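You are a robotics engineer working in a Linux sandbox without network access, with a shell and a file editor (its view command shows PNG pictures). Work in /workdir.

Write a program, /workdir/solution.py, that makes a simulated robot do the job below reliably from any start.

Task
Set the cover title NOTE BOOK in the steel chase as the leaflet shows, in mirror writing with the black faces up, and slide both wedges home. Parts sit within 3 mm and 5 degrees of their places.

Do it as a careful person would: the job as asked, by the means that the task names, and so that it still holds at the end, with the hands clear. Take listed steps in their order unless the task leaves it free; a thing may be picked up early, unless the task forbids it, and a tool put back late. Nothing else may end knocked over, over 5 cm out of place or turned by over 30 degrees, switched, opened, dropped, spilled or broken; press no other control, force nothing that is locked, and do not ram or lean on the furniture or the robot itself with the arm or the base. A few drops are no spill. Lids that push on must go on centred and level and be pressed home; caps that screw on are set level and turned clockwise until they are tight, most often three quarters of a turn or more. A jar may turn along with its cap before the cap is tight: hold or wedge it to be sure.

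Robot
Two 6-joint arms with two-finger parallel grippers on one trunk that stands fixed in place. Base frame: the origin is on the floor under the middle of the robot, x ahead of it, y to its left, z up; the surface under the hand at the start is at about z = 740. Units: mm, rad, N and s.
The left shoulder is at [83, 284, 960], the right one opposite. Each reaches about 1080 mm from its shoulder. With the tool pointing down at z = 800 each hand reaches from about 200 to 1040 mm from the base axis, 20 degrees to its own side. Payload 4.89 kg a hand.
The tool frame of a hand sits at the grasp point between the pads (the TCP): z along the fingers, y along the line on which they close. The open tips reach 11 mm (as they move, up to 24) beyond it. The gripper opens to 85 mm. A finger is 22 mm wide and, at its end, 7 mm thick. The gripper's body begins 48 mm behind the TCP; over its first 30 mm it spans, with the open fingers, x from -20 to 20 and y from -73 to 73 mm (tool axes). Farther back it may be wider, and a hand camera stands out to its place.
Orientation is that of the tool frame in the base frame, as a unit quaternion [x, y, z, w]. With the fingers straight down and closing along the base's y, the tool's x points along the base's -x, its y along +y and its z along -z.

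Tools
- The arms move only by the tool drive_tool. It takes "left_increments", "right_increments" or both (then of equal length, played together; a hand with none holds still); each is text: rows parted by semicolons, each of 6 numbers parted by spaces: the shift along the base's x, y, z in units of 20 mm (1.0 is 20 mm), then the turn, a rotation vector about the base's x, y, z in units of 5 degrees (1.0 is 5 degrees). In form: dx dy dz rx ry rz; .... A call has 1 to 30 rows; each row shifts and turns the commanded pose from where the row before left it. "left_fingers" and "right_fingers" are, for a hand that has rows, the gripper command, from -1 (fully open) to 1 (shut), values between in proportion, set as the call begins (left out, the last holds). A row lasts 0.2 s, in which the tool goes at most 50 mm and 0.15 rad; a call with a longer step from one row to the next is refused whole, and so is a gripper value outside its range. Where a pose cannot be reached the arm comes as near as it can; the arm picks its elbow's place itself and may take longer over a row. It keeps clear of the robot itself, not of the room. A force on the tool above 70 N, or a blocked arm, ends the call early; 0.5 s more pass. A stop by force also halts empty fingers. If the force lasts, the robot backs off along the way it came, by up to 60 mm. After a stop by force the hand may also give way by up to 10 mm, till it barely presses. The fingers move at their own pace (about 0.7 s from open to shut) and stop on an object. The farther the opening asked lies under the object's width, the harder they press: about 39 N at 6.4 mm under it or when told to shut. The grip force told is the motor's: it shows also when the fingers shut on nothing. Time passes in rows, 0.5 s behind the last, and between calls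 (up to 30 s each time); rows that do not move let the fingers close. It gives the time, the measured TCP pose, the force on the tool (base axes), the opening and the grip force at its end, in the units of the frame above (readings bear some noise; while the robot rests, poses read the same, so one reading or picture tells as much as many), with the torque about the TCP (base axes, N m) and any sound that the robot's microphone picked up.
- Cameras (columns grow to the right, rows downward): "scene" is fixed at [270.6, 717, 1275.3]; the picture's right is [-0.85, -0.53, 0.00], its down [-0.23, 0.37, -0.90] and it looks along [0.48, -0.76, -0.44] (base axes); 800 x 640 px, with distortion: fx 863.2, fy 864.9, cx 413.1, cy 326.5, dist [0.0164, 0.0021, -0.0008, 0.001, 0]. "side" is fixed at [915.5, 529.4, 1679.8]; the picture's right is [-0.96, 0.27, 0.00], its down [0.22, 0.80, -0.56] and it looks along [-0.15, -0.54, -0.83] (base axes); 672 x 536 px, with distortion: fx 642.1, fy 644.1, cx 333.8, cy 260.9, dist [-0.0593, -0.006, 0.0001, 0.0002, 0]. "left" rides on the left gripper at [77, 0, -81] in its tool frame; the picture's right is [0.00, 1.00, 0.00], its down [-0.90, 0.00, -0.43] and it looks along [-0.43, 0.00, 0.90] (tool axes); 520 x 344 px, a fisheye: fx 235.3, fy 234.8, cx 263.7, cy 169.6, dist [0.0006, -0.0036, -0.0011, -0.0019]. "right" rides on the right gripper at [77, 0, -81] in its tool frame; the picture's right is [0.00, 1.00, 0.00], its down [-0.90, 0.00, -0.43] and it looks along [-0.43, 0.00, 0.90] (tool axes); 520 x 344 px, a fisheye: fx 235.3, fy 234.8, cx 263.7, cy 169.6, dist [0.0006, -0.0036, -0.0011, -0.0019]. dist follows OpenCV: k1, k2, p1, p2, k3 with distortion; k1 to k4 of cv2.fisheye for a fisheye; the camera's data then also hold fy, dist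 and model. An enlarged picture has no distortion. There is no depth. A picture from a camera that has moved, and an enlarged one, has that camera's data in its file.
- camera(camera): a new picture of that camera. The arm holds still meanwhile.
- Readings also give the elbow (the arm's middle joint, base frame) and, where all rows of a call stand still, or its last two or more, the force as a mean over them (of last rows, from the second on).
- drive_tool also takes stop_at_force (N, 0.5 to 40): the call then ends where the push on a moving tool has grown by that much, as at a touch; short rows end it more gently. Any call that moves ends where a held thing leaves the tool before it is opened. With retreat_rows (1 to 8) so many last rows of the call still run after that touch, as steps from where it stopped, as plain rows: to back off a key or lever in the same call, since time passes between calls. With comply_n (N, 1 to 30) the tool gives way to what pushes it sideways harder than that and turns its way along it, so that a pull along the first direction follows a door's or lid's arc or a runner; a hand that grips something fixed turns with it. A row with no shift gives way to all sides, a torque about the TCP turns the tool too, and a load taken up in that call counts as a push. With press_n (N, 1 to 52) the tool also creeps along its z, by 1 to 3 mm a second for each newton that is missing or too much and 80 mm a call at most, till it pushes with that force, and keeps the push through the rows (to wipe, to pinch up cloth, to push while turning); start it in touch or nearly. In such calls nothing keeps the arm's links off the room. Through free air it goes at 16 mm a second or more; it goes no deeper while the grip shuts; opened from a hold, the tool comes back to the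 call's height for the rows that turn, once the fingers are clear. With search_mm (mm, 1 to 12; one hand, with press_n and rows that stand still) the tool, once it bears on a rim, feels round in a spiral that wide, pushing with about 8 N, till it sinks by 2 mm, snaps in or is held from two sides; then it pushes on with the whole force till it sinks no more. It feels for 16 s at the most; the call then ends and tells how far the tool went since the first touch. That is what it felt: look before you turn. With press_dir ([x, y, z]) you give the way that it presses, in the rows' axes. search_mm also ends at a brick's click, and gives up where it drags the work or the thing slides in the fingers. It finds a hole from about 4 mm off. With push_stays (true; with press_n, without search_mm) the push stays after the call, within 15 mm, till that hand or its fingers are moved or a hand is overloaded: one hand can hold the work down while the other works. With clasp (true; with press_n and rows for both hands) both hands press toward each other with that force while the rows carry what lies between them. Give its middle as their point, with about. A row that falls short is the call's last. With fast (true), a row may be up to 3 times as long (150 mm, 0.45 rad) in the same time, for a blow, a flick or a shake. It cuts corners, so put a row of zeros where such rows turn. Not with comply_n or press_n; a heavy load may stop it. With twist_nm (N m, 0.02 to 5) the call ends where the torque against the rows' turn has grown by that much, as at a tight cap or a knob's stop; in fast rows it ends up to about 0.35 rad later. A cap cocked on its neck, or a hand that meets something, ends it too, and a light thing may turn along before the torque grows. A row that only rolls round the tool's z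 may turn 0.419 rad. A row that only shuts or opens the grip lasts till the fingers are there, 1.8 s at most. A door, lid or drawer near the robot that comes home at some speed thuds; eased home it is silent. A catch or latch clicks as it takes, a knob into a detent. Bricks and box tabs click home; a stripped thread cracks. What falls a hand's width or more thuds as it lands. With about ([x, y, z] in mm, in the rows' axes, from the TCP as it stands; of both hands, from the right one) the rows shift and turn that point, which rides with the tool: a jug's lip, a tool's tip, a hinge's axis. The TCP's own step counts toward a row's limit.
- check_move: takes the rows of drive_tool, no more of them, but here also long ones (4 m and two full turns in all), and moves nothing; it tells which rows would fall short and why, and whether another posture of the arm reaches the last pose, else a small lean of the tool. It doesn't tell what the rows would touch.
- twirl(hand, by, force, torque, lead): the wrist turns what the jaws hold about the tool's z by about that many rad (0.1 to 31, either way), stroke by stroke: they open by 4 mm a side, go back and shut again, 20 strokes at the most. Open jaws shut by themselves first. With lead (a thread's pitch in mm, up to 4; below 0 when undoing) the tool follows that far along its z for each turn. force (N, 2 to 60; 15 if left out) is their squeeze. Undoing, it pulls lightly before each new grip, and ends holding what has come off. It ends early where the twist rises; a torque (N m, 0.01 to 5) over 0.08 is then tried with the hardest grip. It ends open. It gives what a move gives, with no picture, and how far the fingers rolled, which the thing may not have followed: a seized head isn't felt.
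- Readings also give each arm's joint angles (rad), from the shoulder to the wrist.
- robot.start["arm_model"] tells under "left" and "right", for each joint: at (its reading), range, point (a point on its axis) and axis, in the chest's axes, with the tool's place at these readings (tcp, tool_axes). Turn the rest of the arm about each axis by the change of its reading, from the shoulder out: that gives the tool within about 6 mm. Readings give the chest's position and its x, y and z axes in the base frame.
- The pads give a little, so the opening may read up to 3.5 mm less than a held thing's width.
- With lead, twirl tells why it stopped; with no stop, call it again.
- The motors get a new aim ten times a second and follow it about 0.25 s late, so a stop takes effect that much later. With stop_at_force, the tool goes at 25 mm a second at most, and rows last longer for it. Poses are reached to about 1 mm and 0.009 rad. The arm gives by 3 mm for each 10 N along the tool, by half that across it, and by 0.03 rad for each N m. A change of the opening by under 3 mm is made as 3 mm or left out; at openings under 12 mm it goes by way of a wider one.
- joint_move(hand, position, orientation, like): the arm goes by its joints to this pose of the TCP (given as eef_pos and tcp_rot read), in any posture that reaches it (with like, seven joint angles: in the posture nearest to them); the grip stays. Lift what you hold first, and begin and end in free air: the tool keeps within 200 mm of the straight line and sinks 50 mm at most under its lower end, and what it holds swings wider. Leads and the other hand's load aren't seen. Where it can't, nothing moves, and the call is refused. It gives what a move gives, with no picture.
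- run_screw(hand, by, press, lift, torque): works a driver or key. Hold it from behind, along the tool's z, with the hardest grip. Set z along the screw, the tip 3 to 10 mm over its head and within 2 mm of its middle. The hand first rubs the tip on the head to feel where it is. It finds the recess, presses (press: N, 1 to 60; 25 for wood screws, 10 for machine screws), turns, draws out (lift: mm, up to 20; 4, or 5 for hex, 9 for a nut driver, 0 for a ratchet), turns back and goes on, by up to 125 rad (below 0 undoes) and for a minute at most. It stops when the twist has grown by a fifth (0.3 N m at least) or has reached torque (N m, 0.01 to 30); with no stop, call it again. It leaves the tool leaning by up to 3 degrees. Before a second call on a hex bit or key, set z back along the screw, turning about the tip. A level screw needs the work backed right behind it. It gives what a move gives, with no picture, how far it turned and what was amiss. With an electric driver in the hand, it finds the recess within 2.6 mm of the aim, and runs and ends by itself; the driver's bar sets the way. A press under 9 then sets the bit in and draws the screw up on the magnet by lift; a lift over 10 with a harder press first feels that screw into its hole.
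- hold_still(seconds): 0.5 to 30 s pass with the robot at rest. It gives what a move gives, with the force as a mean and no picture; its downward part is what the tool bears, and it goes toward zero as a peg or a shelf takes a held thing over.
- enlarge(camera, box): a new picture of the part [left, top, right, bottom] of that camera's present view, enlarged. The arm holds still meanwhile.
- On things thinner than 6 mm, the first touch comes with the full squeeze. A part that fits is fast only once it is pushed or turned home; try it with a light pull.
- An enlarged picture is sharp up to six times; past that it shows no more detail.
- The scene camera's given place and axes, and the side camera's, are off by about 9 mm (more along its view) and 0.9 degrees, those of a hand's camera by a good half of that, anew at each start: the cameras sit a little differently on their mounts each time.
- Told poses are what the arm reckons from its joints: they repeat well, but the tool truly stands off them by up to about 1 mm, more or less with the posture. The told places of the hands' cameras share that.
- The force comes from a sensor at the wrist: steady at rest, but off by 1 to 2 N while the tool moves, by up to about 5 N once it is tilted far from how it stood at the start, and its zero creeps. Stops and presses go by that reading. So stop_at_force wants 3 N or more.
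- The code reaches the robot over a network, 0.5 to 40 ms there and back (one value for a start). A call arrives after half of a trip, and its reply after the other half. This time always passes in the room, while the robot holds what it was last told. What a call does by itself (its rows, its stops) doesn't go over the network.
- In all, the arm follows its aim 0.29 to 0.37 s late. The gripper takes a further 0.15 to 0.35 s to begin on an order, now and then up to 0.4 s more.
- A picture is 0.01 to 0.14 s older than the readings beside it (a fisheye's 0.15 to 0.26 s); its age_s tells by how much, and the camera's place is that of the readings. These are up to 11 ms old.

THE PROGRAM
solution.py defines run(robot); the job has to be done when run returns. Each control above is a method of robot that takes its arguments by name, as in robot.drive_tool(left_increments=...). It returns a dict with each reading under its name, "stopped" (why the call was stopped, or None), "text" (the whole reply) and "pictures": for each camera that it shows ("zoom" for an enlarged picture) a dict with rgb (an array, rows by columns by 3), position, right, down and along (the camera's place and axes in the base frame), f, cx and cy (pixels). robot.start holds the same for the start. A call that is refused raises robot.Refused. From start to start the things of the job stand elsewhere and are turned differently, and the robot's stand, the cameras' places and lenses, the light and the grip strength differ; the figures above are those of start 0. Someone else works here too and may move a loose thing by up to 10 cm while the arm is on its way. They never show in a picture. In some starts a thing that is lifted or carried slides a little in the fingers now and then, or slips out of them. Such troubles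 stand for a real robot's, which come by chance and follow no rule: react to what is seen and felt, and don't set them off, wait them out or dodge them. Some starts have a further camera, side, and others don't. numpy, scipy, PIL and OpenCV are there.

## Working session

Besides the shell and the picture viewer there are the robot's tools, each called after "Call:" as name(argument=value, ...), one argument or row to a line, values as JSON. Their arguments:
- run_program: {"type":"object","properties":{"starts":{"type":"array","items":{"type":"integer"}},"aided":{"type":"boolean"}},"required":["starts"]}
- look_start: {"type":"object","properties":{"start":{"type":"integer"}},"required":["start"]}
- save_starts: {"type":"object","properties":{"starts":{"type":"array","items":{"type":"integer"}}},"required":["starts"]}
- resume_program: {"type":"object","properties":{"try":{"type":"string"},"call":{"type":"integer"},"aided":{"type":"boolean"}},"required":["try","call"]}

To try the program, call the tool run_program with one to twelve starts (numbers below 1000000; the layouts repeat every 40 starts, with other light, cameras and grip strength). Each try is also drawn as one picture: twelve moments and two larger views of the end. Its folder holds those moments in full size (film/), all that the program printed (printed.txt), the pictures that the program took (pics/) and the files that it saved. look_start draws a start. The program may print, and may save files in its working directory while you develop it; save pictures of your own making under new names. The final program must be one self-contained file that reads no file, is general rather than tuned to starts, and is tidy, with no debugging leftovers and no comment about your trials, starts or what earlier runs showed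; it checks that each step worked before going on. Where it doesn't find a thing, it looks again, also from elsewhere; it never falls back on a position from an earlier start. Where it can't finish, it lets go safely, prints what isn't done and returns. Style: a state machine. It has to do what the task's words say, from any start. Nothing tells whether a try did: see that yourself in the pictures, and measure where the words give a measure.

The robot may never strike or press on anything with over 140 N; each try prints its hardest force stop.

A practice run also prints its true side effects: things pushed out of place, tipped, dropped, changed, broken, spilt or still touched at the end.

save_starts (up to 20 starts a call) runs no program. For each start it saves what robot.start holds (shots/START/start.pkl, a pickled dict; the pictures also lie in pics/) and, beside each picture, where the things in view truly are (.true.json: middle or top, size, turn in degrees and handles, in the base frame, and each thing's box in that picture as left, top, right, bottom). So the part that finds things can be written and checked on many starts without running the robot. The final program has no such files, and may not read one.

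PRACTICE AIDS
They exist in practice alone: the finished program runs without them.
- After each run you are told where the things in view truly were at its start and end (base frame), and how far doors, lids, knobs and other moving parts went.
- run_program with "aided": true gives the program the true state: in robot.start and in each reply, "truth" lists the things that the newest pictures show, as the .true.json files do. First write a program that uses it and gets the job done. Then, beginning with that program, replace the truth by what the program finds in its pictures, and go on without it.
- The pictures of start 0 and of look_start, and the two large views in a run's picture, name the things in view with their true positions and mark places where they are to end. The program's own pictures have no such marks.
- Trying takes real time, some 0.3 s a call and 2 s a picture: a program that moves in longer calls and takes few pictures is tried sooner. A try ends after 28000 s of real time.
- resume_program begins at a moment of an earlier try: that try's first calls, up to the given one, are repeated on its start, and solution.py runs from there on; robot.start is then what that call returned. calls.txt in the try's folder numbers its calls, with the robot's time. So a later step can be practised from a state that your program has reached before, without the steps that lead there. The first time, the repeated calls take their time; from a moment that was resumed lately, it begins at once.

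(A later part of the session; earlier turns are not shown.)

```bash
cd /workdir; cat runs/012_start8/log.txt | tail -n +301; cat src/a_geometry.py src/b_parts.py src/c_view.py
```

```text
[554]    feel 6 touch left 2.6 of 8.6
[555]    push short stick u True
[557]    at spacer r0.83 [-0.8 2.1] -0.4deg | T spacer d[-1.4 1.1 1.7] yaw-0.4 tilt 0
[557]    at short stick r0.85 [0.2 0.1] 0.2deg | T stick d[0. 0.9 1.2] yaw+0.2 tilt 0
[559]    feel 5 free left 0.2 of 33.4
[560]    feel 6 touch left 3.6 of 7.4
[561]    push O v True
[563]    at spacer r0.83 [-0.9 2.1] -0.3deg | T spacer d[-1.2 0.9 1.7] yaw-0.4 tilt 0
[563]    at O r0.87 [0.4 0.7] -0.1deg | T o d[ 0.1 -0.3 0.7] yaw-0.2 tilt 0
[563] CHOOSE 14 long stick [ 673.3 -419.8 765.2]
[567]    rec 2 r long stick r0.75 [ 681.5 -415.1 762.2] yaw 59 face 1 tilt 0 low 753.2 | T stick d[ 0.5 -0.1 1.2] yaw-0.3 tilt 0
[567]    plan right face None merit 2.05 w 23.2 open 37 lean 0 tip [50.4 9.8 -3.7]
[569]    feel 6 free left 0.1 of 31.8
[571]    picked 23.2
[573]    hand r0.82 [-1.6 -0.6 0.7] [ 0. -0.  0.8] | T stick d[-0.1 2.3 0.9] yaw-0.3 tilt 0
[573]    hand r0.81 [-2.8 -0.6 2. ] [ 0. -0.7 0.7] | T stick d[-0.1 3.6 -0.5] yaw-0.2 tilt 0
[575]    feel 4 touch left 8.2 of 46.7
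[577]    feel 5 free left 1.4 of 8.1
[582]    feel 5 free left 0.3 of 21.7
[583]    feel 6 touch left 11.8 of 25.5
[584]    push long stick v True
[586]    at long stick r0.94 [0.8 1.1] -0.1deg | T stick d[-0.1 0.5 1.2] yaw-0.2 tilt 0
[586] CHOOSE 15 wedge [ 827.8 -191.9 765.2]
[590]    rec 2 r wedge r0.87 [ 828.4 -190.6 763.2] yaw -75 face 0 tilt 180 low 753.2 
[590]    plan right face None merit 2.64 w 30.0 open 44 lean 0 tip [0. 1.9 6. ]
[592]    feel 6 free left 0.2 of 32.7
[594]    STOP stopped in row 5 (right hand): the held thing left the tool; the commanded pose is now the measured one
[594] TROUBLE in pick : the part slipped out of the fingers
[599]    search
[599] CHOOSE 15 wedge [ 743.5 -225.7 765.2]
[603]    rec 2 r wedge r0.88 [ 742.8 -224.5 763.2] yaw -10 face 0 tilt 180 low 753.2 
[603]    plan right face None merit 2.64 w 30.0 open 44 lean 0 tip [0. 1.9 6. ]
[605]    feel 6 free left 0.4 of 33.3
[607]    picked 30.1
[609]    hand r0.63 [-2.2 0.4 0.4] [-0. -2. -0.] 
[609]    hand r0.63 [-2.2 0.4 0.4] [-0. -3. -0.2] 
[611]    feel 4 touch left 9.0 of 47.1
[615]    feel 5 free left -0.5 of 21.5
[616]    feel 9 free left 0.4 of 23.5
[617]    push wedge u False
[619]    at long stick r0.94 [0.9 1.3] -0.6deg | T stick d[-0.2 1.1 1.2] yaw-0.6 tilt 0
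[619]    at wedge r0.91 [42.6 -5.2] -5.8deg 
[621]    feel 5 free left 0.5 of 33.1
[622]    feel 9 touch left 7.9 of 55.6
[623]    push wedge u True
[625]    at wedge r0.68 [-1.7 -0.1] -0.1deg 
[625] CHOOSE 16 wedge [ 829.2 -190.1 765.2]
[629]    rec 2 r wedge r0.87 [ 828.6 -189.9 763.2] yaw -74 face 1 tilt 0 low 753.2 
[629]    plan right face None merit 2.64 w 30.0 open 44 lean 0 tip [ 0.  1.9 -6. ]
[631]    feel 6 free left -0.0 of 33.0
[633]    picked 30.1
[635]    hand r0.89 [-1.8 0.3 1.1] [-0. -1.2 -0.2] 
[635]    hand r0.88 [-1.9 0.3 1.2] [ 0. -0.9 0.1] 
[637]    feel 4 touch left 8.8 of 47.7
[641]    feel 5 free left -0.4 of 22.4
[642]    feel 9 free left 0.3 of 23.7
[643]    push wedge v False
[645]    at bar r0.86 [-0.3 -0.9] -0.0deg | T bar d[1.1 0.5 1.2] yaw-0.1 tilt 0
[645]    at block r0.85 [-0.6 -0.9] 0.2deg | T block d[1.1 1.4 1.2] yaw+0.1 tilt 0
[645]    at spacer r0.84 [-0.7 -1.1] 0.1deg | T spacer d[0.8 1. 1.7] yaw+0.1 tilt 0
[645]    at E r0.83 [-0.1 -0.4] -0.6deg | T e d[0.1 0.9 0.7] yaw-0.7 tilt 0
[645]    at T r0.82 [-1.2 0.7] -0.1deg | T t d[-1.  2.  0.7] yaw-0.1 tilt 0
[645]    at O r0.84 [-0.1 -0.3] -6.5deg | T o d[-0.1 0.9 0.7] yaw-6.5 tilt 0
[645]    at N r0.84 [0.6 0.7] -0.3deg | T n d[-1.1 0.4 0.7] yaw-0.3 tilt 0
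[645]    at rule r0.58 [-0.2 0.8] 0.0deg | T rule d[-0.7 0.5 0.7] yaw-0.0 tilt 0
[645]    at spacer r0.84 [-1.  0.6] -0.5deg | T spacer d[0.1 1.4 1.7] yaw-0.5 tilt 0
[645]    at K r0.86 [ 0.2 -0.3] 0.1deg | T k d[0.9 0.8 0.7] yaw+0.0 tilt 0
[645]    at O r0.87 [-0.4 0.3] -5.3deg | T o d[0.3 0.5 0.7] yaw-5.4 tilt 0
[645]    at O r0.87 [-0.1 0.3] -5.4deg | T o d[0.3 0.4 0.7] yaw-5.4 tilt 0
[645]    at B r0.83 [0.7 0.5] 0.3deg | T b d[0.1 0.3 0.7] yaw+0.2 tilt 0
[645]    at short stick r0.85 [ 0.5 -0.7] 0.4deg | T stick d[0.7 0.6 1.2] yaw+0.3 tilt 0
[645]    at long stick r0.89 [-0.4 1.1] -0.1deg | T stick d[-0.5 1.3 1.2] yaw-0.2 tilt 0
[645]    at wedge r0.67 [-1.9 -0.1] -0.0deg 
[645]    at wedge r1.00 [-5.2 39.2] 5.3deg 
[647]    feel 5 free left 0.7 of 32.7
[648]    feel 9 touch left 6.9 of 51.9
[649]    push wedge v True
[651]    at bar r0.86 [-0.2 -0.8] -0.1deg | T bar d[1. 0.4 1.2] yaw-0.1 tilt 0
[651]    at block r0.84 [-0.5 -0.8] 0.1deg | T block d[1.1 1.2 1.2] yaw+0.1 tilt 0
[651]    at spacer r0.81 [-0.6 -0.9] 0.4deg | T spacer d[0.6 0.8 1.7] yaw+0.4 tilt 0
[651]    at E r0.82 [-0.1 -0.4] -0.6deg | T e d[ 0.1 -0.2 0.7] yaw-0.6 tilt 0
[651]    at T r0.82 [-1.1 -0.4] 0.3deg | T t d[0.1 0.8 0.7] yaw+0.3 tilt 0
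[651]    at O r0.84 [-0.1 -0.1] -5.2deg | T o d[-0.2 0.9 0.7] yaw-5.2 tilt 0
[651]    at N r0.84 [0.7 0.7] -0.1deg | T n d[-1.  0.2 0.7] yaw-0.1 tilt 0
[651]    at rule r0.59 [-0.3 0.9] 0.1deg | T rule d[-0.7 0.5 0.7] yaw+0.1 tilt 0
[651]    at spacer r0.82 [-0.8 0.7] -0.4deg | T spacer d[0. 1. 1.7] yaw-0.4 tilt 0
[651]    at K r0.86 [0.2 0.9] -0.5deg | T k d[-0.1 -0.4 0.7] yaw-0.5 tilt 0
[651]    at O r0.87 [-0.3 0.4] -5.5deg | T o d[0.3 0.4 0.7] yaw-5.5 tilt 0
[651]    at O r0.87 [-0.2 0.5] -5.6deg | T o d[0.2 0.5 0.7] yaw-5.7 tilt 0
[651]    at B r0.82 [0.6 0.7] 0.2deg | T b d[0. 0.4 0.7] yaw+0.2 tilt 0
[651]    at short stick r0.84 [0.2 0. ] 0.0deg | T stick d[0.2 0.8 1.2] yaw+0.0 tilt 0
[651]    at long stick r0.88 [-0.2 1.1] -0.2deg | T stick d[-0.4 1.  1.2] yaw-0.2 tilt 0
[651]    at wedge r0.68 [-1.6 -0.1] -0.0deg 
[651]    at wedge r1.00 [-0.3 -2.2] 0.8deg 
[652] END calls 652 pics 135 sim 1332.8 real 1188 cpu 90 troubles 5
"""Sets NOTE BOOK in the steel chase and locks it up with the two wedges.

Lengths are in mm. A pose is a 4 x 4 matrix in the robot's base frame. The frame of the
chase has its origin on the floor, in the inner corner that the leaflet shows top left;
x runs to the right along the head, y towards the head (so the forme lies at y < 0).
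"""
import functools
import itertools

import cv2
import numpy as np
from scipy.optimize import least_squares
from scipy.spatial.transform import Rotation

UP = np.array([0.0, 0.0, 1.0])
DOWN = np.diag([-1.0, 1.0, -1.0])


# ---------------------------------------------------------------- geometry

def pose(position=(0, 0, 0), rotation=np.eye(3)):
    matrix = np.eye(4)
    matrix[:3, :3], matrix[:3, 3] = rotation, position
    return matrix


def turn(axis, degrees):
    axis = np.eye(3)["xyz".index(axis)] if isinstance(axis, str) else axis
    return Rotation.from_rotvec(axis * np.radians(degrees)).as_matrix()


def flat(x, y, z, yaw):
    return pose((x, y, z), turn("z", yaw))


def shifted(poses, shift):
    result = np.array(poses)
    result[..., :3, 3] += shift
    return result


def inverse(matrix):
    return np.linalg.inv(matrix)


def apply(matrix, points):
    """Points carried by one pose, or by each of a stack of poses."""
    points = np.asarray(points, float)
    if matrix.ndim == 2:
        return points @ matrix[:3, :3].T + matrix[:3, 3]
    return points @ matrix[:, :3, :3].transpose(0, 2, 1) + matrix[:, None, :3, 3]


def nudged(poses, steps):
    """Poses moved by steps of (shift, rotation vector), each about its own origin."""
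    steps = np.atleast_2d(steps)
    result = np.array(np.broadcast_to(poses, (len(steps), 4, 4)))
    result[:, :3, :3] = Rotation.from_rotvec(steps[:, 3:]).as_matrix() @ result[:, :3, :3]
    result[:, :3, 3] += steps[:, :3]
    return result


def yaw_of(matrix):
    return np.degrees(np.arctan2(matrix[1, 0], matrix[0, 0]))


def wrap(degrees):
    return (degrees + 180) % 360 - 180


def unit(vector):
    return vector / (np.linalg.norm(vector, axis=-1, keepdims=True) + 1e-9)


def box_corners(x, y, z):
    return np.array(list(itertools.product(x, y, z)), float)


def hull(points):
    return cv2.convexHull(np.asarray(points, np.float32)[:, :2].copy())[:, 0]


def sample(image, pixels):
    """Image values at pixel positions of any shape."""
    points = pixels.reshape(-1, 2).astype(np.float32)
    count = len(points)
    points = np.resize(points, (count // 1024 + 1, 1024, 2))
    values = cv2.remap(image, points, None, cv2.INTER_LINEAR, borderMode=cv2.BORDER_REPLICATE)
    return values.reshape(-1, *image.shape[2:])[:count].reshape(pixels.shape[:-1] + image.shape[2:])


def angle_between(first, second):
    cosine = (np.trace(first[:3, :3].T @ second[:3, :3]) - 1) / 2
    return np.degrees(np.arccos(np.clip(cosine, -1, 1)))


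def distance(first, second):
    return np.linalg.norm(first[:3, 3] - second[:3, 3])


def lean_of(tools):
    """Degrees by which a tool, or each of a stack, is off pointing straight down."""
    return np.degrees(np.arccos(np.clip(-tools[..., 2, 2], -1, 1)))


def along_outline(corners, count):
    """So many points on each side of a closed outline."""
    shares = np.linspace(0, 1, count, endpoint=False)[:, None, None]
    return (corners + shares * (np.roll(corners, -1, axis=0) - corners)).reshape(-1, corners.shape[1])


def depth_inside(outline, point):
    """How far a point lies inside an outline (below 0: outside)."""
    return cv2.pointPolygonTest(hull(outline), (float(point[0]), float(point[1])), True)


def at_height(outline, z):
    return np.column_stack([outline[:, :2], np.full(len(outline), z)])
# ---------------------------------------------------------------- the parts

CHASE_OUTSIDE, CHASE_INSIDE = np.array([202.0, 162.0]), np.array([170.0, 130.0])
RIM_SEEN = CHASE_OUTSIDE - 0.6       # its edges are rounded
TABLE = 740.0                        # about; the true height is felt
WALL, FLOOR, BOARD = 12.0, 7.0, 12.0  # rim over floor, floor over board, board over table
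TO_HEAD, TO_LEFT = np.array([0.0, 1.0, 0.0]), np.array([-1.0, 0.0, 0.0])
RELIEF = 2.0                         # the black face stands this far proud of the brass

# The black faces as seen from above: half width, then strokes as (thickness, points).
RING = [(7.45 * np.cos(a), 8.7 * np.sin(a)) for a in np.linspace(0, 2 * np.pi, 33)]
GLYPHS = {
    "N": (11.8, [(5, [(-9.3, 12), (-9.3, -12)]), (5, [(9.3, 12), (9.3, -12)]), (5, [(-9.9, -12), (9.9, 12)])]),
    "O": (9.7, [(4, RING)]),
    "T": (8.9, [(3.6, [(-10, 8.5), (10, 8.5)]), (4.8, [(0, 9), (0, -12)])]),
    "E": (7.5, [(4.5, [(5.2, -12), (5.2, 12)]), (3.5, [(9, 8.6), (-9, 8.6)]), (3.5, [(9, 0.1), (-5, 0.1)]),
                (3.5, [(9, -8.6), (-9, -8.6)])]),
    "B": (8.1, [(4.3, [(5.9, -12), (5.9, 12)]),
                (3.8, [(6, 8.6), (-2, 8.6), (-4.3, 7.3), (-5, 5), (-4.3, 2.4), (-1.5, 0.3), (6, 0.3)]),
                (3.8, [(-2, 0.2), (-5.1, -1.8), (-5.9, -4.5), (-5.1, -7.2), (-2.5, -8.6), (6, -8.6)])]),
    "K": (10.5, [(5, [(8, -12), (8, 12)]), (3.8, [(-9, 12), (5.6, -1)]), (4.4, [(-9, -12), (1.5, 1)])]),
    "rule": (50, [(2.4, [(-52, 0), (52, 0)])]),
}


class Kind:
    """A kind of part: an upright prism on a four-sided outline, about its own middle."""
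    FACES = [(0, 1, 2, 3), (7, 6, 5, 4), (0, 4, 5, 1), (1, 5, 6, 2), (2, 6, 7, 3), (3, 7, 4, 0)]

    def __init__(self, name, material, outline, height, half_turns=""):
        self.name, self.material, self.height = name, material, height
        self.outline = np.array(outline, float)
        self.corners = np.array([(x, y, z) for z in (height / 2, -height / 2) for x, y in outline])
        self.size = np.ptp(self.corners, axis=0)
        self.symmetries = [np.eye(4)] + [pose(rotation=turn(axis, 180)) for axis in half_turns]
        self.faces = self.corners[np.array(self.FACES)]
        self.middles = self.faces.mean(axis=1)
        across = np.cross(self.faces[:, 2] - self.faces[:, 0], self.faces[:, 3] - self.faces[:, 1])
        self.normals, self.areas = unit(across), np.linalg.norm(across, axis=1) / 2
        sides = [{frozenset(e) for e in zip(f, f[1:] + f[:1])} for f in self.FACES]
        edges = sorted(set.union(*sides), key=sorted)
        self.edges = np.array([sorted(e) for e in edges])
        self.edge_faces = np.array([[i for i, s in enumerate(sides) if e in s] for e in edges])
        s, t = (g.reshape(-1, 1, 1) for g in np.meshgrid(*[np.linspace(0.1, 0.9, 5)] * 2))
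        a, b, c, d = self.faces.transpose(1, 0, 2)
        self.face_points = ((a + s * (b - a)) * (1 - t) + (d + s * (c - d)) * t).transpose(1, 0, 2)
        self.glyph = self._glyph(*GLYPHS[name]) if name in GLYPHS else None
        self.solid = self.corners + [0, 0, RELIEF] * (self.corners[:, 2:] > 0) * (name in GLYPHS)

    def _glyph(self, half_width, strokes):
        """Points of the printing face, and how black each is."""
        half = self.size[:2] / 2
        image = np.zeros(np.round(half[::-1] * 20).astype(int), np.float32)
        for thickness, points in strokes:
            line = np.round((np.array(points) + half) * 10).astype(np.int32)
            cv2.polylines(image, [line], False, 1.0, round(thickness * 10))
        y, x = np.indices(image.shape) / 10 - half[::-1, None, None]
        image *= (np.abs(x) < half_width) & (np.abs(y) < 10.3)
        columns, rows = (np.linspace(1.2 - h, h - 1.2, n) for h, n in zip(half, (15, 16)))
        points = box_corners(columns, rows, [self.height / 2 + 0.7 * RELIEF])
        return points, sample(cv2.GaussianBlur(image, (0, 0), 4), (points[:, :2] + half) * 10)

    def resting(self, face):
        """A rotation that lays this face down."""
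        return Rotation.align_vectors([-UP], [self.normals[face]])[0].as_matrix()

    def stands_on(self, face):
        """Whether its weight falls well within this face."""
        moments = cv2.moments(hull(self.outline))
        weight = np.array([moments["m10"], moments["m01"], 0]) / moments["m00"]
        rotation = self.resting(face)
        return depth_inside(self.faces[face] @ rotation.T, rotation @ weight) > 3.6

    def face_down(self, place):
        return int((self.normals @ place[2, :3]).argmin())

    def upright(self, place, within=50):
        return max((place @ s)[2, 2] for s in self.symmetries) > np.cos(np.radians(within))

    def roofs(self, place):
        """The faces that look upwards."""
        return list(apply(place, self.solid)[np.array(self.FACES)][self.normals @ place[2, :3] > 0.05])

    def lowest(self, poses):
        return apply(poses, self.solid)[..., 2].min(axis=-1)

    def nearest_twin(self, place, wanted):
        """Of the poses that look the same as this one, the one turned most like the wanted one."""
        return max((place @ s for s in self.symmetries), key=lambda p: np.trace(p[:3, :3].T @ wanted[:3, :3]))


def rectangle(width, depth):
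    return [(-width / 2, -depth / 2), (width / 2, -depth / 2), (width / 2, depth / 2), (-width / 2, depth / 2)]


def make_kinds():
    letters = {"N": 26, "O": 21.8, "T": 20, "E": 18, "B": 18.8, "K": 23.8}
    kinds = [Kind(name, "brass", rectangle(width, 25), 21, "z" * (name in "NO")) for name, width in letters.items()]
    kinds += [
        Kind("rule", "brass", rectangle(101, 8), 21, "z"),
        Kind("spacer", "lead", rectangle(17, 25), 19, "xyz"),
        Kind("bar", "beech", rectangle(133, 20), 18, "xyz"),
        Kind("block", "beech", rectangle(30, 58), 18, "xyz"),
        Kind("long stick", "walnut", [(-66, -20.5), (66, 1.5), (66, 20.5), (-66, 20.5)], 18),
        Kind("short stick", "walnut", [(-10.5, -39), (-2.5, -39), (10.5, 39), (-10.5, 39)], 18),
        Kind("wedge", "orange", [(-15, -9.5), (15, -12), (15, 12), (-15, 9.5)], 20, "x"),
    ]
    return {kind.name: kind for kind in kinds}


KINDS = make_kinds()


class Slot:
    """The place of a part in the chase, with u to the right and v towards the foot.

    The part is lowered at one of its landings (shifts in u and v, and a turn), slid to the
    left until slack mm are left, let go, and pushed the rest of the way.
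    """

    def __init__(self, name, u, v, yaw=0.0, landings=((7, 18, 0), (7, 22, 0)), slack=0.5, way=TO_HEAD):
        self.kind, self.slack, self.way = KINDS[name], slack, way
        self.home = flat(u, -v, self.kind.height / 2, yaw)
        self.landings = [flat(u + du, -v - dv, self.kind.height / 2, yaw + turned) for du, dv, turned in landings]
        self.is_wedge = name == "wedge"
        self.place = None  # where its part was last seen, in the frame of the chase
        self.pushes = 0
        self.jammed = False

    def slid(self, landing):
        """A landing, moved to the left as far as the part goes while it is held."""
        if self.slack is None:
            return landing
        left = [apply(place, self.kind.corners)[:, 0].min() for place in (self.home, landing)]
        return shifted(landing, [left[0] - left[1], 0, 0])

    def short_of_home(self, way):
        """How far the farthest corner has yet to go this way."""
        return ((apply(self.home, self.kind.corners) - apply(self.place, self.kind.corners)) @ way).max()

    def sits_well(self):
        return distance(self.place, self.home) < 2.4 and angle_between(self.place, self.home) < 4


def make_slots():
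    """The forme in the leaflet's order."""
    def line(names, v):
        edges = 30 + np.cumsum([0] + [KINDS[name].size[0] for name in names])
        return [Slot(name, (left + right) / 2, v) for name, left, right in zip(names, edges, edges[1:])]

    taper = np.degrees(np.arctan(2.5 / 30))
    return [
        Slot("bar", 66.5, 10),
        Slot("block", 15, 49),
        *line(["spacer", "E", "T", "O", "N"], 32.5),
        Slot("rule", 80.5, 49, slack=0.8),
        *line(["spacer", "K", "O", "O", "B"], 65.5),
        Slot("short stick", 143.7, 39, landings=[(7, 28, 0), (7, 32, 0)], slack=1.2),
        Slot("long stick", 66, 98.5, landings=[(7, dv, -yaw) for dv in (9, 11, 13) for yaw in (5, 6.5, 8)]),
        Slot("wedge", 69.5, 119.2, taper, [(du, dv, -taper) for du in (62, 66) for dv in (-3, -5)], None, TO_LEFT),
        Slot("wedge", 159.3, 37.5, -90 - taper, [(du, dv, taper) for du in (-3, -5) for dv in (50, 58)], None),
    ]
# ---------------------------------------------------------------- pictures

# Shades of each material as (log R/G, log B/G), counted from the colour of the board.
SHADES = {
    "board": [(0, 0), (0.03, -0.03), (-0.04, 0.06), (-0.09, 0.02)],
    "table": [(-0.24, 0.05), (-0.32, 0.05), (-0.42, 0.11), (-0.27, 0.15)],
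    "grey": [(-0.07, 0.19), (-0.11, 0.24), (-0.14, 0.29), (-0.2, 0.33)],
    "beech": [(0.1, -0.13), (0.15, -0.18), (0.22, -0.28)],
    "walnut": [(0.06, 0.12), (0.13, 0.07), (0.19, 0.0), (0.26, -0.08)],
    "brass": [(0.05, -0.4), (0.09, -0.55), (0.17, -0.5), (0.19, -0.78), (-0.14, -0.33),
              (-0.15, -0.52), (-0.05, -0.75)],
    "orange": [(0.42, -0.42), (0.5, -0.62), (0.56, -0.88)],
}
MATERIALS = list(SHADES)
SOFTNESS = 0.025


def log_colours(rgb, blur):
    """Per pixel: log R/G, log B/G and log G."""
    red, green, blue = cv2.split(np.log(cv2.GaussianBlur(rgb.astype(np.float32), (0, 0), blur) + 4))
    return cv2.merge([red - green, blue - green, green])


def camera_pose(picture):
    axes = np.column_stack([picture["right"], picture["down"], picture["along"]])
    return pose(picture["position"], Rotation.from_matrix(axes).as_matrix())


class Camera:
    """What is learnt about a hand's camera: its mounting error and its colour cast."""

    def __init__(self):
        self.error = np.eye(4)
        self.board_colour = None

    def balance(self, views):
        """Takes the commonest warm colour in the views as that of the board."""
        colours = np.concatenate([log_colours(v.rgb, 1.5)[::5, ::5].reshape(-1, 3) for v in views])
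        warm = colours[(colours[:, 0] > -0.08) & (colours[:, 0] - colours[:, 1] > 0.12)]
        if len(warm) > 300:
            self.board_colour = np.median(warm, axis=0).astype(np.float32)
            for view in views:
                view.cache.clear()
        return self.board_colour is not None


class View:
    """An enlarged (pinhole) picture of a hand's camera."""

    def __init__(self, picture, camera, hand_solids=()):
        self.rgb, self.camera = picture["rgb"], camera
        self.told = camera_pose(picture)
        self.focal = picture["f"]
        self.middle = np.array([picture["cx"], picture["cy"]]) - 0.5
        self.hand_solids = hand_solids
        self.cache = {}

    @property
    def pose(self):
        return self.told @ self.camera.error

    @property
    def eye(self):
        return self.pose[:3, 3]

    def project(self, points, camera=None):
        camera = self.pose if camera is None else camera
        local = (points - camera[:3, 3]) @ camera[:3, :3]
        return self.middle + self.focal * local[..., :2] / np.maximum(local[..., 2:], 5.0)

    def rays(self, pixels):
        pixels = np.asarray(pixels, float)
        local = np.concatenate([(pixels - self.middle) / self.focal, np.ones_like(pixels[..., :1])], -1)
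        return local @ self.pose[:3, :3].T

    def on_plane(self, pixels, z):
        rays = self.rays(pixels)
        return self.eye + rays * (z - self.eye[2]) / np.minimum(rays[..., 2:], -0.05)

    def scale(self, point):
        """Pixels to the mm at a point."""
        return self.focal / max((point - self.eye) @ self.pose[:3, 2], 20.0)

    def paint(self, solids, grow=0):
        """Mask of what these convex solids, each given by its corners, cover."""
        mask = np.zeros(self.rgb.shape[:2], np.uint8)
        for corners in solids:
            outline = np.clip(hull(self.project(corners)), -20000, 20000)
            cv2.fillConvexPoly(mask, np.round(outline * 8).astype(np.int32), 1, shift=3)
        return cv2.dilate(mask, np.ones((2 * grow + 1,) * 2, np.uint8)) > 0

    def _cached(self, key, make):
        if key not in self.cache:
            self.cache[key] = make()
        return self.cache[key]

    def free(self):
        """Pixels that are neither on the rim of the picture nor hidden by the hand."""
        def make():
            mask = ~self.paint(self.hand_solids, 4)
            mask[:2], mask[-2:], mask[:, :2], mask[:, -2:] = False, False, False, False
            return mask
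        return self._cached("free", make)

    def shows(self, points):
        return sample(self.free().astype(np.float32), self.project(points)) > 0.9

    def colours(self, blur=1.0):
        return self._cached(blur, lambda: log_colours(self.rgb, blur) - self.camera.board_colour)

    def share(self, material):
        """Per pixel, from 0 to 1, how surely it shows this material (or "black")."""
        return self._cached("shares", self._classify)[material]

    def _classify(self):
        colours = self.colours()
        a, b, light = cv2.split(colours)
        distance = np.array([np.min([np.hypot(a - p, b - q) for p, q in SHADES[m]], axis=0)
                             for m in MATERIALS])
        distance[MATERIALS.index("walnut")] += 0.25 * np.maximum(light + 0.3, 0)
        weight = np.exp((distance.min(axis=0) - distance) / SOFTNESS)
        shares = dict(zip(MATERIALS, weight / weight.sum(axis=0)))
        dark = np.clip((-0.75 - light) / 0.3, 0, 1)
        shares["black"] = shares["grey"] * dark
        shares["lead"] = shares["grey"] * (1 - dark)
        return shares
```

```bash
cd /workdir; cat src/d_site.py src/e_recognise.py
```

```text
# ---------------------------------------------------------------- the work place

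def components(mask, least):
    """Pixel coordinates of each patch of a mask that has at least so many pixels."""
    count, labels, stats, _ = cv2.connectedComponentsWithStats(mask.astype(np.uint8))
    return [np.argwhere(labels == i)[:, ::-1] for i in range(1, count) if stats[i, 4] >= least]


def morph(mask, operation, size):
    kernel = cv2.getStructuringElement(cv2.MORPH_ELLIPSE, (size, size))
    return cv2.morphologyEx(mask.astype(np.uint8), operation, kernel) > 0


class Overview:
    """The views laid together into a map from above, as if all lay at one height."""
    ORIGIN, CELL, CELLS = np.array([350.0, -900.0]), 2.0, (460, 750)

    def __init__(self, views, z):
        grid = self.place(np.dstack(np.meshgrid(*map(np.arange, self.CELLS))))
        grid = np.dstack([grid, np.full(grid.shape[:2], z)])
        self.label = np.full(grid.shape[:2], -1)
        steepest = np.full(grid.shape[:2], 0.3)
        for view in views:
            steep = unit(view.eye - grid)[..., 2] * view.shows(grid)
            shares = np.dstack([view.share(m) for m in MATERIALS[:3]]).astype(np.float32)
            shares = sample(shares, view.project(grid))
            label = np.where(shares.max(axis=2) > 0.5, shares.argmax(axis=2), -1)
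            self.label = np.where(steep > steepest, label, self.label)
            steepest = np.maximum(steep, steepest)

    def place(self, cells):
        return self.ORIGIN + self.CELL * cells

    def patches(self, material, area):
        mask = morph(self.label == MATERIALS.index(material), cv2.MORPH_OPEN, 3)
        return [self.place(p) for p in components(mask, area / self.CELL ** 2)]


def spot_chase(views, z):
    """Rough pose of the middle of the chase's rim: the patch of grey that has its size."""
    best, least = None, 45.0
    for patch in Overview(views, z).patches("grey", 9000):
        (x, y), size, yaw = cv2.minAreaRect(hull(patch))
        if size[0] < size[1]:
            size, yaw = size[::-1], yaw + 90
        misfit = np.abs(np.array(size) - CHASE_OUTSIDE).sum()
        if misfit < least:
            best, least = flat(x, y, z, yaw), misfit
    return best


class Site:
    """The fixed things: the board on the table, the leaflet behind it, the walls."""

    def __init__(self, board, leaflet, table, level):
        self.board, self.leaflet, self.table, self.level = board, leaflet, table, level

    @staticmethod
    def spot(views, level):
        """The site as the views show it, given the height of the board's top; or None."""
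        overview = Overview(views, level)
        boards, tables = overview.patches("board", 30000), overview.patches("table", 10000)
        if not boards or not tables:
            return None
        board = np.percentile(max(boards, key=len), (0.4, 99.6), axis=0)
        (_, right), (back, left) = board
        grey = np.concatenate(overview.patches("grey", 2000) + [np.zeros((0, 2))])
        grey = grey[(np.abs(grey[:, 0] - back - 20) < 20) & (grey[:, 1] > right - 50) & (grey[:, 1] < left)]
        if len(grey) < 500:
            return None
        leaflet = np.percentile(grey[:, 0], 2), *np.percentile(grey[:, 1], (0.2, 99.8))
        return Site(box_corners(*board.T, [level])[[0, 1, 3, 2]], leaflet, hull(np.concatenate(tables)), level)

    def roofs(self):
        """The fixed things as flat pieces of surface; the unknown left of the board counts as tall."""
        def slab(x, y, z):
            return box_corners(x, y, [self.level + z])[[0, 1, 3, 2]]

        foot, right, left = self.leaflet
        back, side = self.table[:, 0].max(), self.table[:, 1].min()
        slope = slab((foot, foot + 140), (right - 4, left + 4), 0)
        slope[2:, 2] += 270
        return [self.board, slope, slab((foot + 140, 1400), (right - 4, left + 4), 270),
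                slab((back, 1400), (-1100, 800), 900), slab((200, 1400), (-1100, side), 900),
                slab((350, 1400), (self.board[:, 1].max() + 170, 800), 150)]

    def may_hold_part(self, point):
        """Whether a loose part could lie there: near the board, and not on the leaflet."""
        foot, right, left = self.leaflet
        on_leaflet = point[0] > foot - 12 and right - 25 < point[1] < left + 25
        return depth_inside(self.board, point) > -140 and not on_leaflet


class Terrain:
    """The height of all that is in the way, on a grid of 1 mm, also grown by some margins."""
    ORIGIN, CELLS, MARGINS = np.array([200.0, -1100.0]), np.array([1200, 1900]), (0, 1, 2, 3, 5, 8)

    def __init__(self, table, roofs):
        self.heights = np.full(self.CELLS, table, np.float32)
        for roof in roofs:
            self._raise(roof)
        self.layers, grown = [], self.heights
        for margin in range(self.MARGINS[-1] + 1):
            if margin in self.MARGINS:
                self.layers.append((margin, grown))
            grown = cv2.dilate(grown, cv2.getStructuringElement((cv2.MORPH_CROSS, cv2.MORPH_RECT)[margin % 2], (3, 3)))

    def _raise(self, roof):
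        corners = roof[:, :2] - self.ORIGIN
        low = np.clip(corners.min(axis=0).astype(int), 0, self.CELLS - 1)
        high = np.clip(corners.max(axis=0).astype(int) + 2, low + 1, self.CELLS)
        mask = np.zeros(high - low, np.uint8)
        cv2.fillConvexPoly(mask, np.round((corners - low)[:, ::-1] * 8).astype(np.int32), 1, shift=3)
        a, b, c = np.linalg.lstsq(np.column_stack([corners - low, np.ones(len(roof))]), roof[:, 2], rcond=None)[0]
        x, y = np.ogrid[:mask.shape[0], :mask.shape[1]]
        window = self.heights[low[0]:high[0], low[1]:high[1]]
        window[:] = np.maximum(window, mask * np.clip(a * x + b * y + c, roof[:, 2].min(), roof[:, 2].max()))

    def cells(self, points):
        cells = np.clip(np.round(points[..., :2] - self.ORIGIN).astype(int), 0, self.CELLS - 1)
        return cells[..., 0] * self.CELLS[1] + cells[..., 1]

    def clearance(self, points):
        """For each set in a stack of sets of points, the margin that it keeps; -1 if it hits something."""
        cells, z = self.cells(points), points[..., 2]
        result, alive = np.full(len(points), -1.0), np.arange(len(points))
        for margin, heights in self.layers:
            alive = alive[(z[alive] >= heights.ravel()[cells[alive]] + 1.2 + 0.5 * margin).all(axis=1)]
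            result[alive] = margin
        return result

    def room(self, points, z):
        """How far around each point all is flat at this height."""
        level = (np.abs(self.heights - z) < 0.5).astype(np.uint8)
        return cv2.distanceTransform(level, cv2.DIST_L2, 5).ravel()[self.cells(points)]


def rim_marks(view, rim, reach):
    """Where the outer edge of the rim shows in a view: (points of the rim, normals, pixels)."""
    grey = view.colours()[..., 1] - view.colours()[..., 0]
    corners = at_height(np.array(rectangle(*RIM_SEEN)), 0)
    scale = view.scale(rim[:3, 3])
    offsets = np.arange(-reach * scale - 4, reach * scale + 4.1, 0.5)
    marks = []
    for start, end in zip(corners, np.roll(corners, -1, axis=0)):
        for share in np.linspace(0.12, 0.88, 7):
            points = start + np.outer(share + np.linspace(-0.05, 0.05, 21), end - start)
            world = apply(rim, points)
            if not view.shows(world).all():
                continue
            pixels = view.project(world)
            along = unit(pixels[-1] - pixels[0])
            normal = np.array([-along[1], along[0]])
            normal *= np.sign(normal @ (pixels[10] - view.project(rim[:3, 3])))
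            profile = sample(grey, pixels[:, None] + offsets[:, None] * normal).mean(axis=0)
            drop = np.convolve(profile, [-1] * 4 + [0] + [1] * 4, "valid") / 4
            peak = drop.argmax()
            if drop[peak] > 0.05 and 3 < peak < len(drop) - 4:
                weight = np.maximum(drop[peak - 4:peak + 5] - 0.5 * drop[peak], 0)
                offset = weight @ offsets[peak:peak + 9] / weight.sum()
                marks.append((points[10], normal, pixels[10] + offset * normal))
    return [np.array(column) for column in zip(*marks)]


def fit_rim(views, rim, reaches, calibrate=False, known=False):
    """The rim's pose on its level, or None.

    With calibrate, the camera's mounting error is fitted too; with known, the given pose is trusted.
    """
    camera, given, error = views[0].camera, rim, views[0].camera.error
    prior = np.array([1.0 if known else 0.0] * 3 + [0.15, 0.15, 0.07] + [0.4] * 3)[:9 if calibrate else 3]
    values = np.zeros(len(prior))

    def place(p):
        return nudged(given, [p[0], p[1], 0, 0, 0, p[2] / 100])[0]

    def mount(p):
        return nudged(np.eye(4), np.append(p[3:6], p[6:] / 200))[0] if calibrate else error

    def misses(p):
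        return np.concatenate([((v.project(apply(place(p), points), v.told @ mount(p)) - pixels) * normals).sum(axis=1)
                               / v.scale(rim[:3, 3]) for v, points, normals, pixels in marks])

    def softened(p):
        miss = misses(p)
        return np.append(miss / (1 + (miss / (0.2 * reach)) ** 2) ** 0.25, p * prior)

    for reach in reaches:
        marks = [(v, *m) for v in views for m in [rim_marks(v, rim, reach)] if m]
        if sum(len(m[1]) for m in marks) < 6:
            return None
        values = least_squares(softened, values).x
        rim, camera.error = place(values), mount(values)
    good = np.abs(misses(values)) < 1.2
    points = np.concatenate([m[1] for m in marks])[good]
    on_ends = (np.abs(points[:, 0]) > RIM_SEEN[0] / 2 - 1).sum()
    return rim if good.mean() > 0.7 and min(on_ends, len(points) - on_ends) >= 3 else None


def rim_stays(view, rim):
    """Whether what the view shows of the rim is where it was."""
    marks = rim_marks(view, rim, 5)
    if not marks:
        return False
    points, normals, pixels = marks
    misses = ((view.project(apply(rim, points)) - pixels) * normals).sum(axis=1) / view.scale(rim[:3, 3])
    return (np.abs(misses) < 1.8).sum() >= max(4, 0.7 * len(misses))
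# ---------------------------------------------------------------- finding parts in views

PART_MATERIALS = ("orange", "brass", "walnut", "lead", "beech")
COMPASS = np.array([(np.cos(a), np.sin(a)) for a in np.arange(40) * np.pi / 20])


def own_share(view, material):
    """How surely a pixel belongs to a part of this material, whose sides may look like beech."""
    share = view.share(material)
    return share + view.share("beech") if material in ("brass", "walnut") else share


def blobs(view, material, level, ignore=None):
    """The patches of a material as (outline in pixels, middle in the room, area in mm2, whole)."""
    scale = view.scale(view.on_plane(np.array([260.0, 260.0]), level))
    size = 2 * max(1, round(0.9 * scale)) + 1
    usable = view.free() if ignore is None else view.free() & ~ignore
    core = (view.share(material) > 0.5) & usable
    if material == "brass":
        rim = morph(core, cv2.MORPH_DILATE, 3 * size)
        core = morph(core | (rim & (view.share("black") > 0.5)), cv2.MORPH_CLOSE, size)
    core = morph(core, cv2.MORPH_OPEN, size)
    own = (own_share(view, material) > 0.5) & usable
    edge = ~morph(view.free(), cv2.MORPH_ERODE, 5)
    found = []
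    for pixels in components(core, 50 * scale ** 2):
        patch = np.zeros(core.shape, bool)
        patch[pixels[:, 1], pixels[:, 0]] = True
        if (view.share(material)[patch] > 0.5).mean() < 0.25:
            continue
        outline = hull(np.argwhere(morph(patch, cv2.MORPH_DILATE, 2 * size + 1) & own)[:, ::-1])
        ground = view.on_plane(outline, level).astype(np.float32)
        moments = cv2.moments(ground[:, :2].copy())
        if moments["m00"] > 90:
            middle = np.array([moments["m10"], moments["m01"], level * moments["m00"]]) / moments["m00"]
            found.append((outline, middle, moments["m00"], not edge[patch].any()))
    return found


def fit_outlines(kind, sightings, middle):
    """Poses, from every way to lie, at which the part's outlines are those sighted, and their misfits."""
    poses = np.array([pose(middle, turn("z", yaw) @ kind.resting(face))
                      for face in range(6) for yaw in range(0, 360, 40)])
    targets = []
    for view, outline in sightings:
        reach = outline @ COMPASS.T
        trusted = sample(morph(view.free(), cv2.MORPH_ERODE, 7).astype(np.float32), outline[reach.argmax(axis=0)])
        targets.append((view, reach.max(axis=0) + 0.5, (trusted > 0.9) / view.scale(middle)))

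    def misses(places, shown):
        corners = apply(places, kind.corners)
        return np.concatenate([((view.project(corners) @ COMPASS.T + shown[..., None]).max(axis=1) - reach)
                               * weight - 0.3 * (weight > 0) for view, reach, weight in targets], axis=1)

    steps = np.diag([1, 1, 1] + [2 / kind.size.max()] * 3)
    for round_ in range(14):
        shown = np.zeros((len(poses), 8))
        if kind.material == "lead":  # its upright faces mirror the ground and do not show
            facing_up = poses[:, 2, :3] @ kind.normals.T > 0.55
            shown -= 1e4 * (facing_up @ np.eye(8)[np.array(kind.FACES)].sum(axis=1) == 0)
        miss = misses(poses, shown)
        slopes = np.stack([(misses(nudged(poses, np.tile(0.05 * s, (len(poses), 1))), shown) - miss) / 0.05
                           for s in steps], axis=2)
        weighted = (slopes / np.maximum(np.abs(miss), 0.7)[..., None]).transpose(0, 2, 1)
        damping = np.diag([0.3] * 3 + [30 if round_ < 3 else 0.3] * 2 + [0.3])
        poses = nudged(poses, -np.linalg.solve(weighted @ slopes + damping, weighted @ miss[..., None])[..., 0] @ steps)
    return poses, np.minimum(np.abs(miss), 4).mean(axis=1)


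class Evidence:
    """Rates poses of a kind of part by its edges, its material and its black face in the views."""

    def __init__(self, kind, views, middle, top_only=False, cover=(), held=False):
        self.kind, self.top_only, self.layers = kind, top_only, []
        for view in views:
            scale = view.scale(middle)
            visible = (view.free() | held) & ~view.paint(cover)
            maps = np.dstack([own_share(view, kind.material), view.share("black"), visible]).astype(np.float32)
            levels = []
            for width in (1.4, 0.45):
                blur = max(1.0, round(0.55 * width * scale, 1))
                colours = view.colours(blur) * np.float32([1, 1, 0.6])
                levels.append((max(width * scale, 1.2), colours, cv2.GaussianBlur(maps, (0, 0), blur)))
            self.layers.append((view, levels))

    def rate(self, poses, fine=True):
        """From about 0 (nothing there) to about 1 for each pose."""
        sums = np.sum([self._rate_view(view, *levels[fine], poses) for view, levels in self.layers], axis=0)
        edges, outline, faces, glyph = sums[::2] / (sums[1::2] + 1e-6)
        rating = 0.6 * edges + 0.4 * faces if self.top_only else 0.4 * edges + 0.3 * outline + 0.3 * faces
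        if self.kind.glyph is None:
            return rating
        return 0.6 * rating + 0.4 * np.where(sums[7] > 0.25, glyph, 0.25)

    def facing(self, poses, view):
        """Per pose and face: the cosine of the angle at which the view meets it."""
        normals = self.kind.normals @ poses[:, :3, :3].transpose(0, 2, 1)
        return (unit(view.eye - apply(poses, self.kind.middles)) * normals).sum(axis=2), normals[..., 2]

    def _rate_view(self, view, width, colours, maps, poses):
        kind = self.kind
        facing, upward = self.facing(poses, view)
        shown = facing > 0.03
        if self.top_only or kind.material == "lead":
            shown &= upward > 0.55
        corners = view.project(apply(poses, kind.corners))
        start, end = corners[:, kind.edges[:, 0]], corners[:, kind.edges[:, 1]]
        across = unit(end - start)[..., ::-1] * [1, -1]
        across *= np.sign(((start - corners.mean(axis=1, keepdims=True)) * across).sum(axis=2, keepdims=True))
        points = start[:, :, None] + np.linspace(0.1, 0.9, 6)[:, None] * (end - start)[:, :, None]
        outer, inner = points + width * across[:, :, None], points - width * across[:, :, None]
        contrast = np.linalg.norm(sample(colours, outer) - sample(colours, inner), axis=3)
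        outer, inner = sample(maps, outer), sample(maps, inner)
        sides = shown[:, kind.edge_faces].sum(axis=2)[..., None]
        length = np.sqrt(np.linalg.norm(end - start, axis=2))[..., None] * (sides > 0)
        visible = np.minimum(outer[..., 2], inner[..., 2])
        edges = visible * np.minimum(1.3 * contrast / (contrast + 0.1), 1) + (1 - visible) * 0.4
        outline = visible * (inner[..., 0] - outer[..., 0]) + (1 - visible) * 0.4
        on_faces = sample(maps, view.project(apply(poses, kind.face_points.reshape(-1, 3)))).reshape(-1, 6, 25, 3)
        own = on_faces[..., 0].copy()
        glyph, glyph_weight = np.zeros((2, len(poses)))
        if kind.glyph is not None:
            own[:, 0] += on_faces[:, 0, :, 1]
            seen = sample(maps, view.project(apply(poses, kind.glyph[0])))
            tone = (seen[..., 1] - seen[..., 0]) * seen[..., 2]
            tone -= tone.mean(axis=1, keepdims=True)
            wanted = unit(kind.glyph[1] - kind.glyph[1].mean())
            glyph = tone @ wanted / np.maximum(np.linalg.norm(tone, axis=1), 0.4 * np.sqrt(len(wanted)))
            glyph_weight = np.maximum(facing[:, 0], 0)
        own = (own * on_faces[..., 2] + (1 - on_faces[..., 2]) * 0.5).mean(axis=2)
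        area = kind.areas * facing * shown
        return [(edges * length).mean(axis=2).sum(axis=1), length.sum(axis=(1, 2)),
                (outline * length * (sides == 1)).mean(axis=2).sum(axis=1), (length * (sides == 1)).sum(axis=(1, 2)),
                (own * area).sum(axis=1), area.sum(axis=1), glyph * glyph_weight, glyph_weight]

    def climb(self, place, spread, axes=np.eye(3), first=120):
        """The best pose near this one, and its rating. spread: mm along and degrees about the axes."""
        random = np.random.default_rng(0)
        spread = np.append(spread[:3], np.radians(spread[3:]))
        settled = np.repeat([2.0, 5 / self.kind.size.max()], 3)
        for round_ in range(12):
            steps = (random.uniform(-1, 1, (120 if round_ else first, 6)) * spread).reshape(-1, 3) @ axes.T
            steps = steps.reshape(-1, 6)
            steps[0] = 0
            best = np.argsort(-self.rate(nudged(place, steps), fine=round_ > 3))
            place = nudged(place, steps[best[:12 if round_ else 1]].mean(axis=0))[0]
            spread = np.minimum(spread * (0.8 if round_ else 1), settled)
        return place, float(self.rate(place[None])[0])


def laid_flat(kind, place, most=7.0):
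    """The pose set level on the face that it nearly lies on; None if it leans more than this."""
    normals = kind.normals @ place[:3, :3].T
    normal = normals[normals[:, 2].argmin()]
    if -normal[2] < np.cos(np.radians(most)):
        return None
    return pose(place[:3, 3], Rotation.align_vectors([-UP], [normal])[0].as_matrix() @ place[:3, :3])


def crossing(sightings, z):
    """The point at which the sight lines to these outlines meet; in doubt, at this height."""
    matrix, vector = np.diag([0, 0, 0.01]), 0.01 * z * UP
    for view, outline in sightings:
        ray = unit(view.rays((outline.min(axis=0) + outline.max(axis=0)) / 2))
        matrix, vector = matrix + np.eye(3) - np.outer(ray, ray), vector + view.eye - ray * (ray @ view.eye)
    return np.linalg.solve(matrix, vector)


def recognise(material, sightings, levels, expected=None):
    """The part that these outlines belong to, as (kind, pose, rating).

    levels: the heights that it may lie on; expected: a (kind, pose) that is likelier than others.
    """
    views = [view for view, _ in sightings]
    middle = crossing(sightings, levels[0] + 18)
    sight = unit(np.mean([view.eye for view in views], axis=0) - middle)
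    fits = [(kind, *fit_outlines(kind, sightings, middle)) for kind in KINDS.values() if kind.material == material]
    least = min(misfit.min() for _, _, misfit in fits)

    def hovering(kind, place):
        return min(kind.lowest(place) - levels, key=abs)

    def odds(kind, place):
        likely = expected is not None and kind is expected[0] \
            and angle_between(kind.nearest_twin(place, expected[1]), expected[1]) < 15
        return 0.04 * kind.upright(place) + 0.04 * likely - 0.02 * np.clip(abs(hovering(kind, place)) - 1, 0, 5)

    guesses = []
    for kind, poses, misfit in fits:
        poses = poses[misfit < least + 0.9]
        if len(poses):
            evidence = Evidence(kind, views, middle)
            guesses += [(r + odds(kind, p), evidence, p) for r, p in zip(evidence.rate(poses, fine=False), poses)]
    tried, results = [], []
    for _, evidence, place in sorted(guesses, key=lambda g: -g[0]):
        kind, swing = evidence.kind, 150 / evidence.kind.size.max()
        if len(tried) == 5 or any(k is kind and angle_between(kind.nearest_twin(place, p), p) < 12 for k, p in tried):
            continue
        tried.append((kind, place))
        place, rating = evidence.climb(place, (1.2, 1.2, 1.2, swing, swing, swing))
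        level = laid_flat(kind, place)
        if level is not None:
            level, level_rating = evidence.climb(level, (0.8, 0.8, 0.8, 0, 0, 0.4 * swing))
            if level_rating > rating - 0.04:
                place, rating = level, level_rating
        results.append((rating + odds(kind, place), kind, place, rating))
    _, kind, place, rating = max(results, key=lambda r: r[0])
    if abs(hovering(kind, place)) < 4:
        place = shifted(place, -sight * hovering(kind, place) / sight[2])
    return kind, place, rating
```

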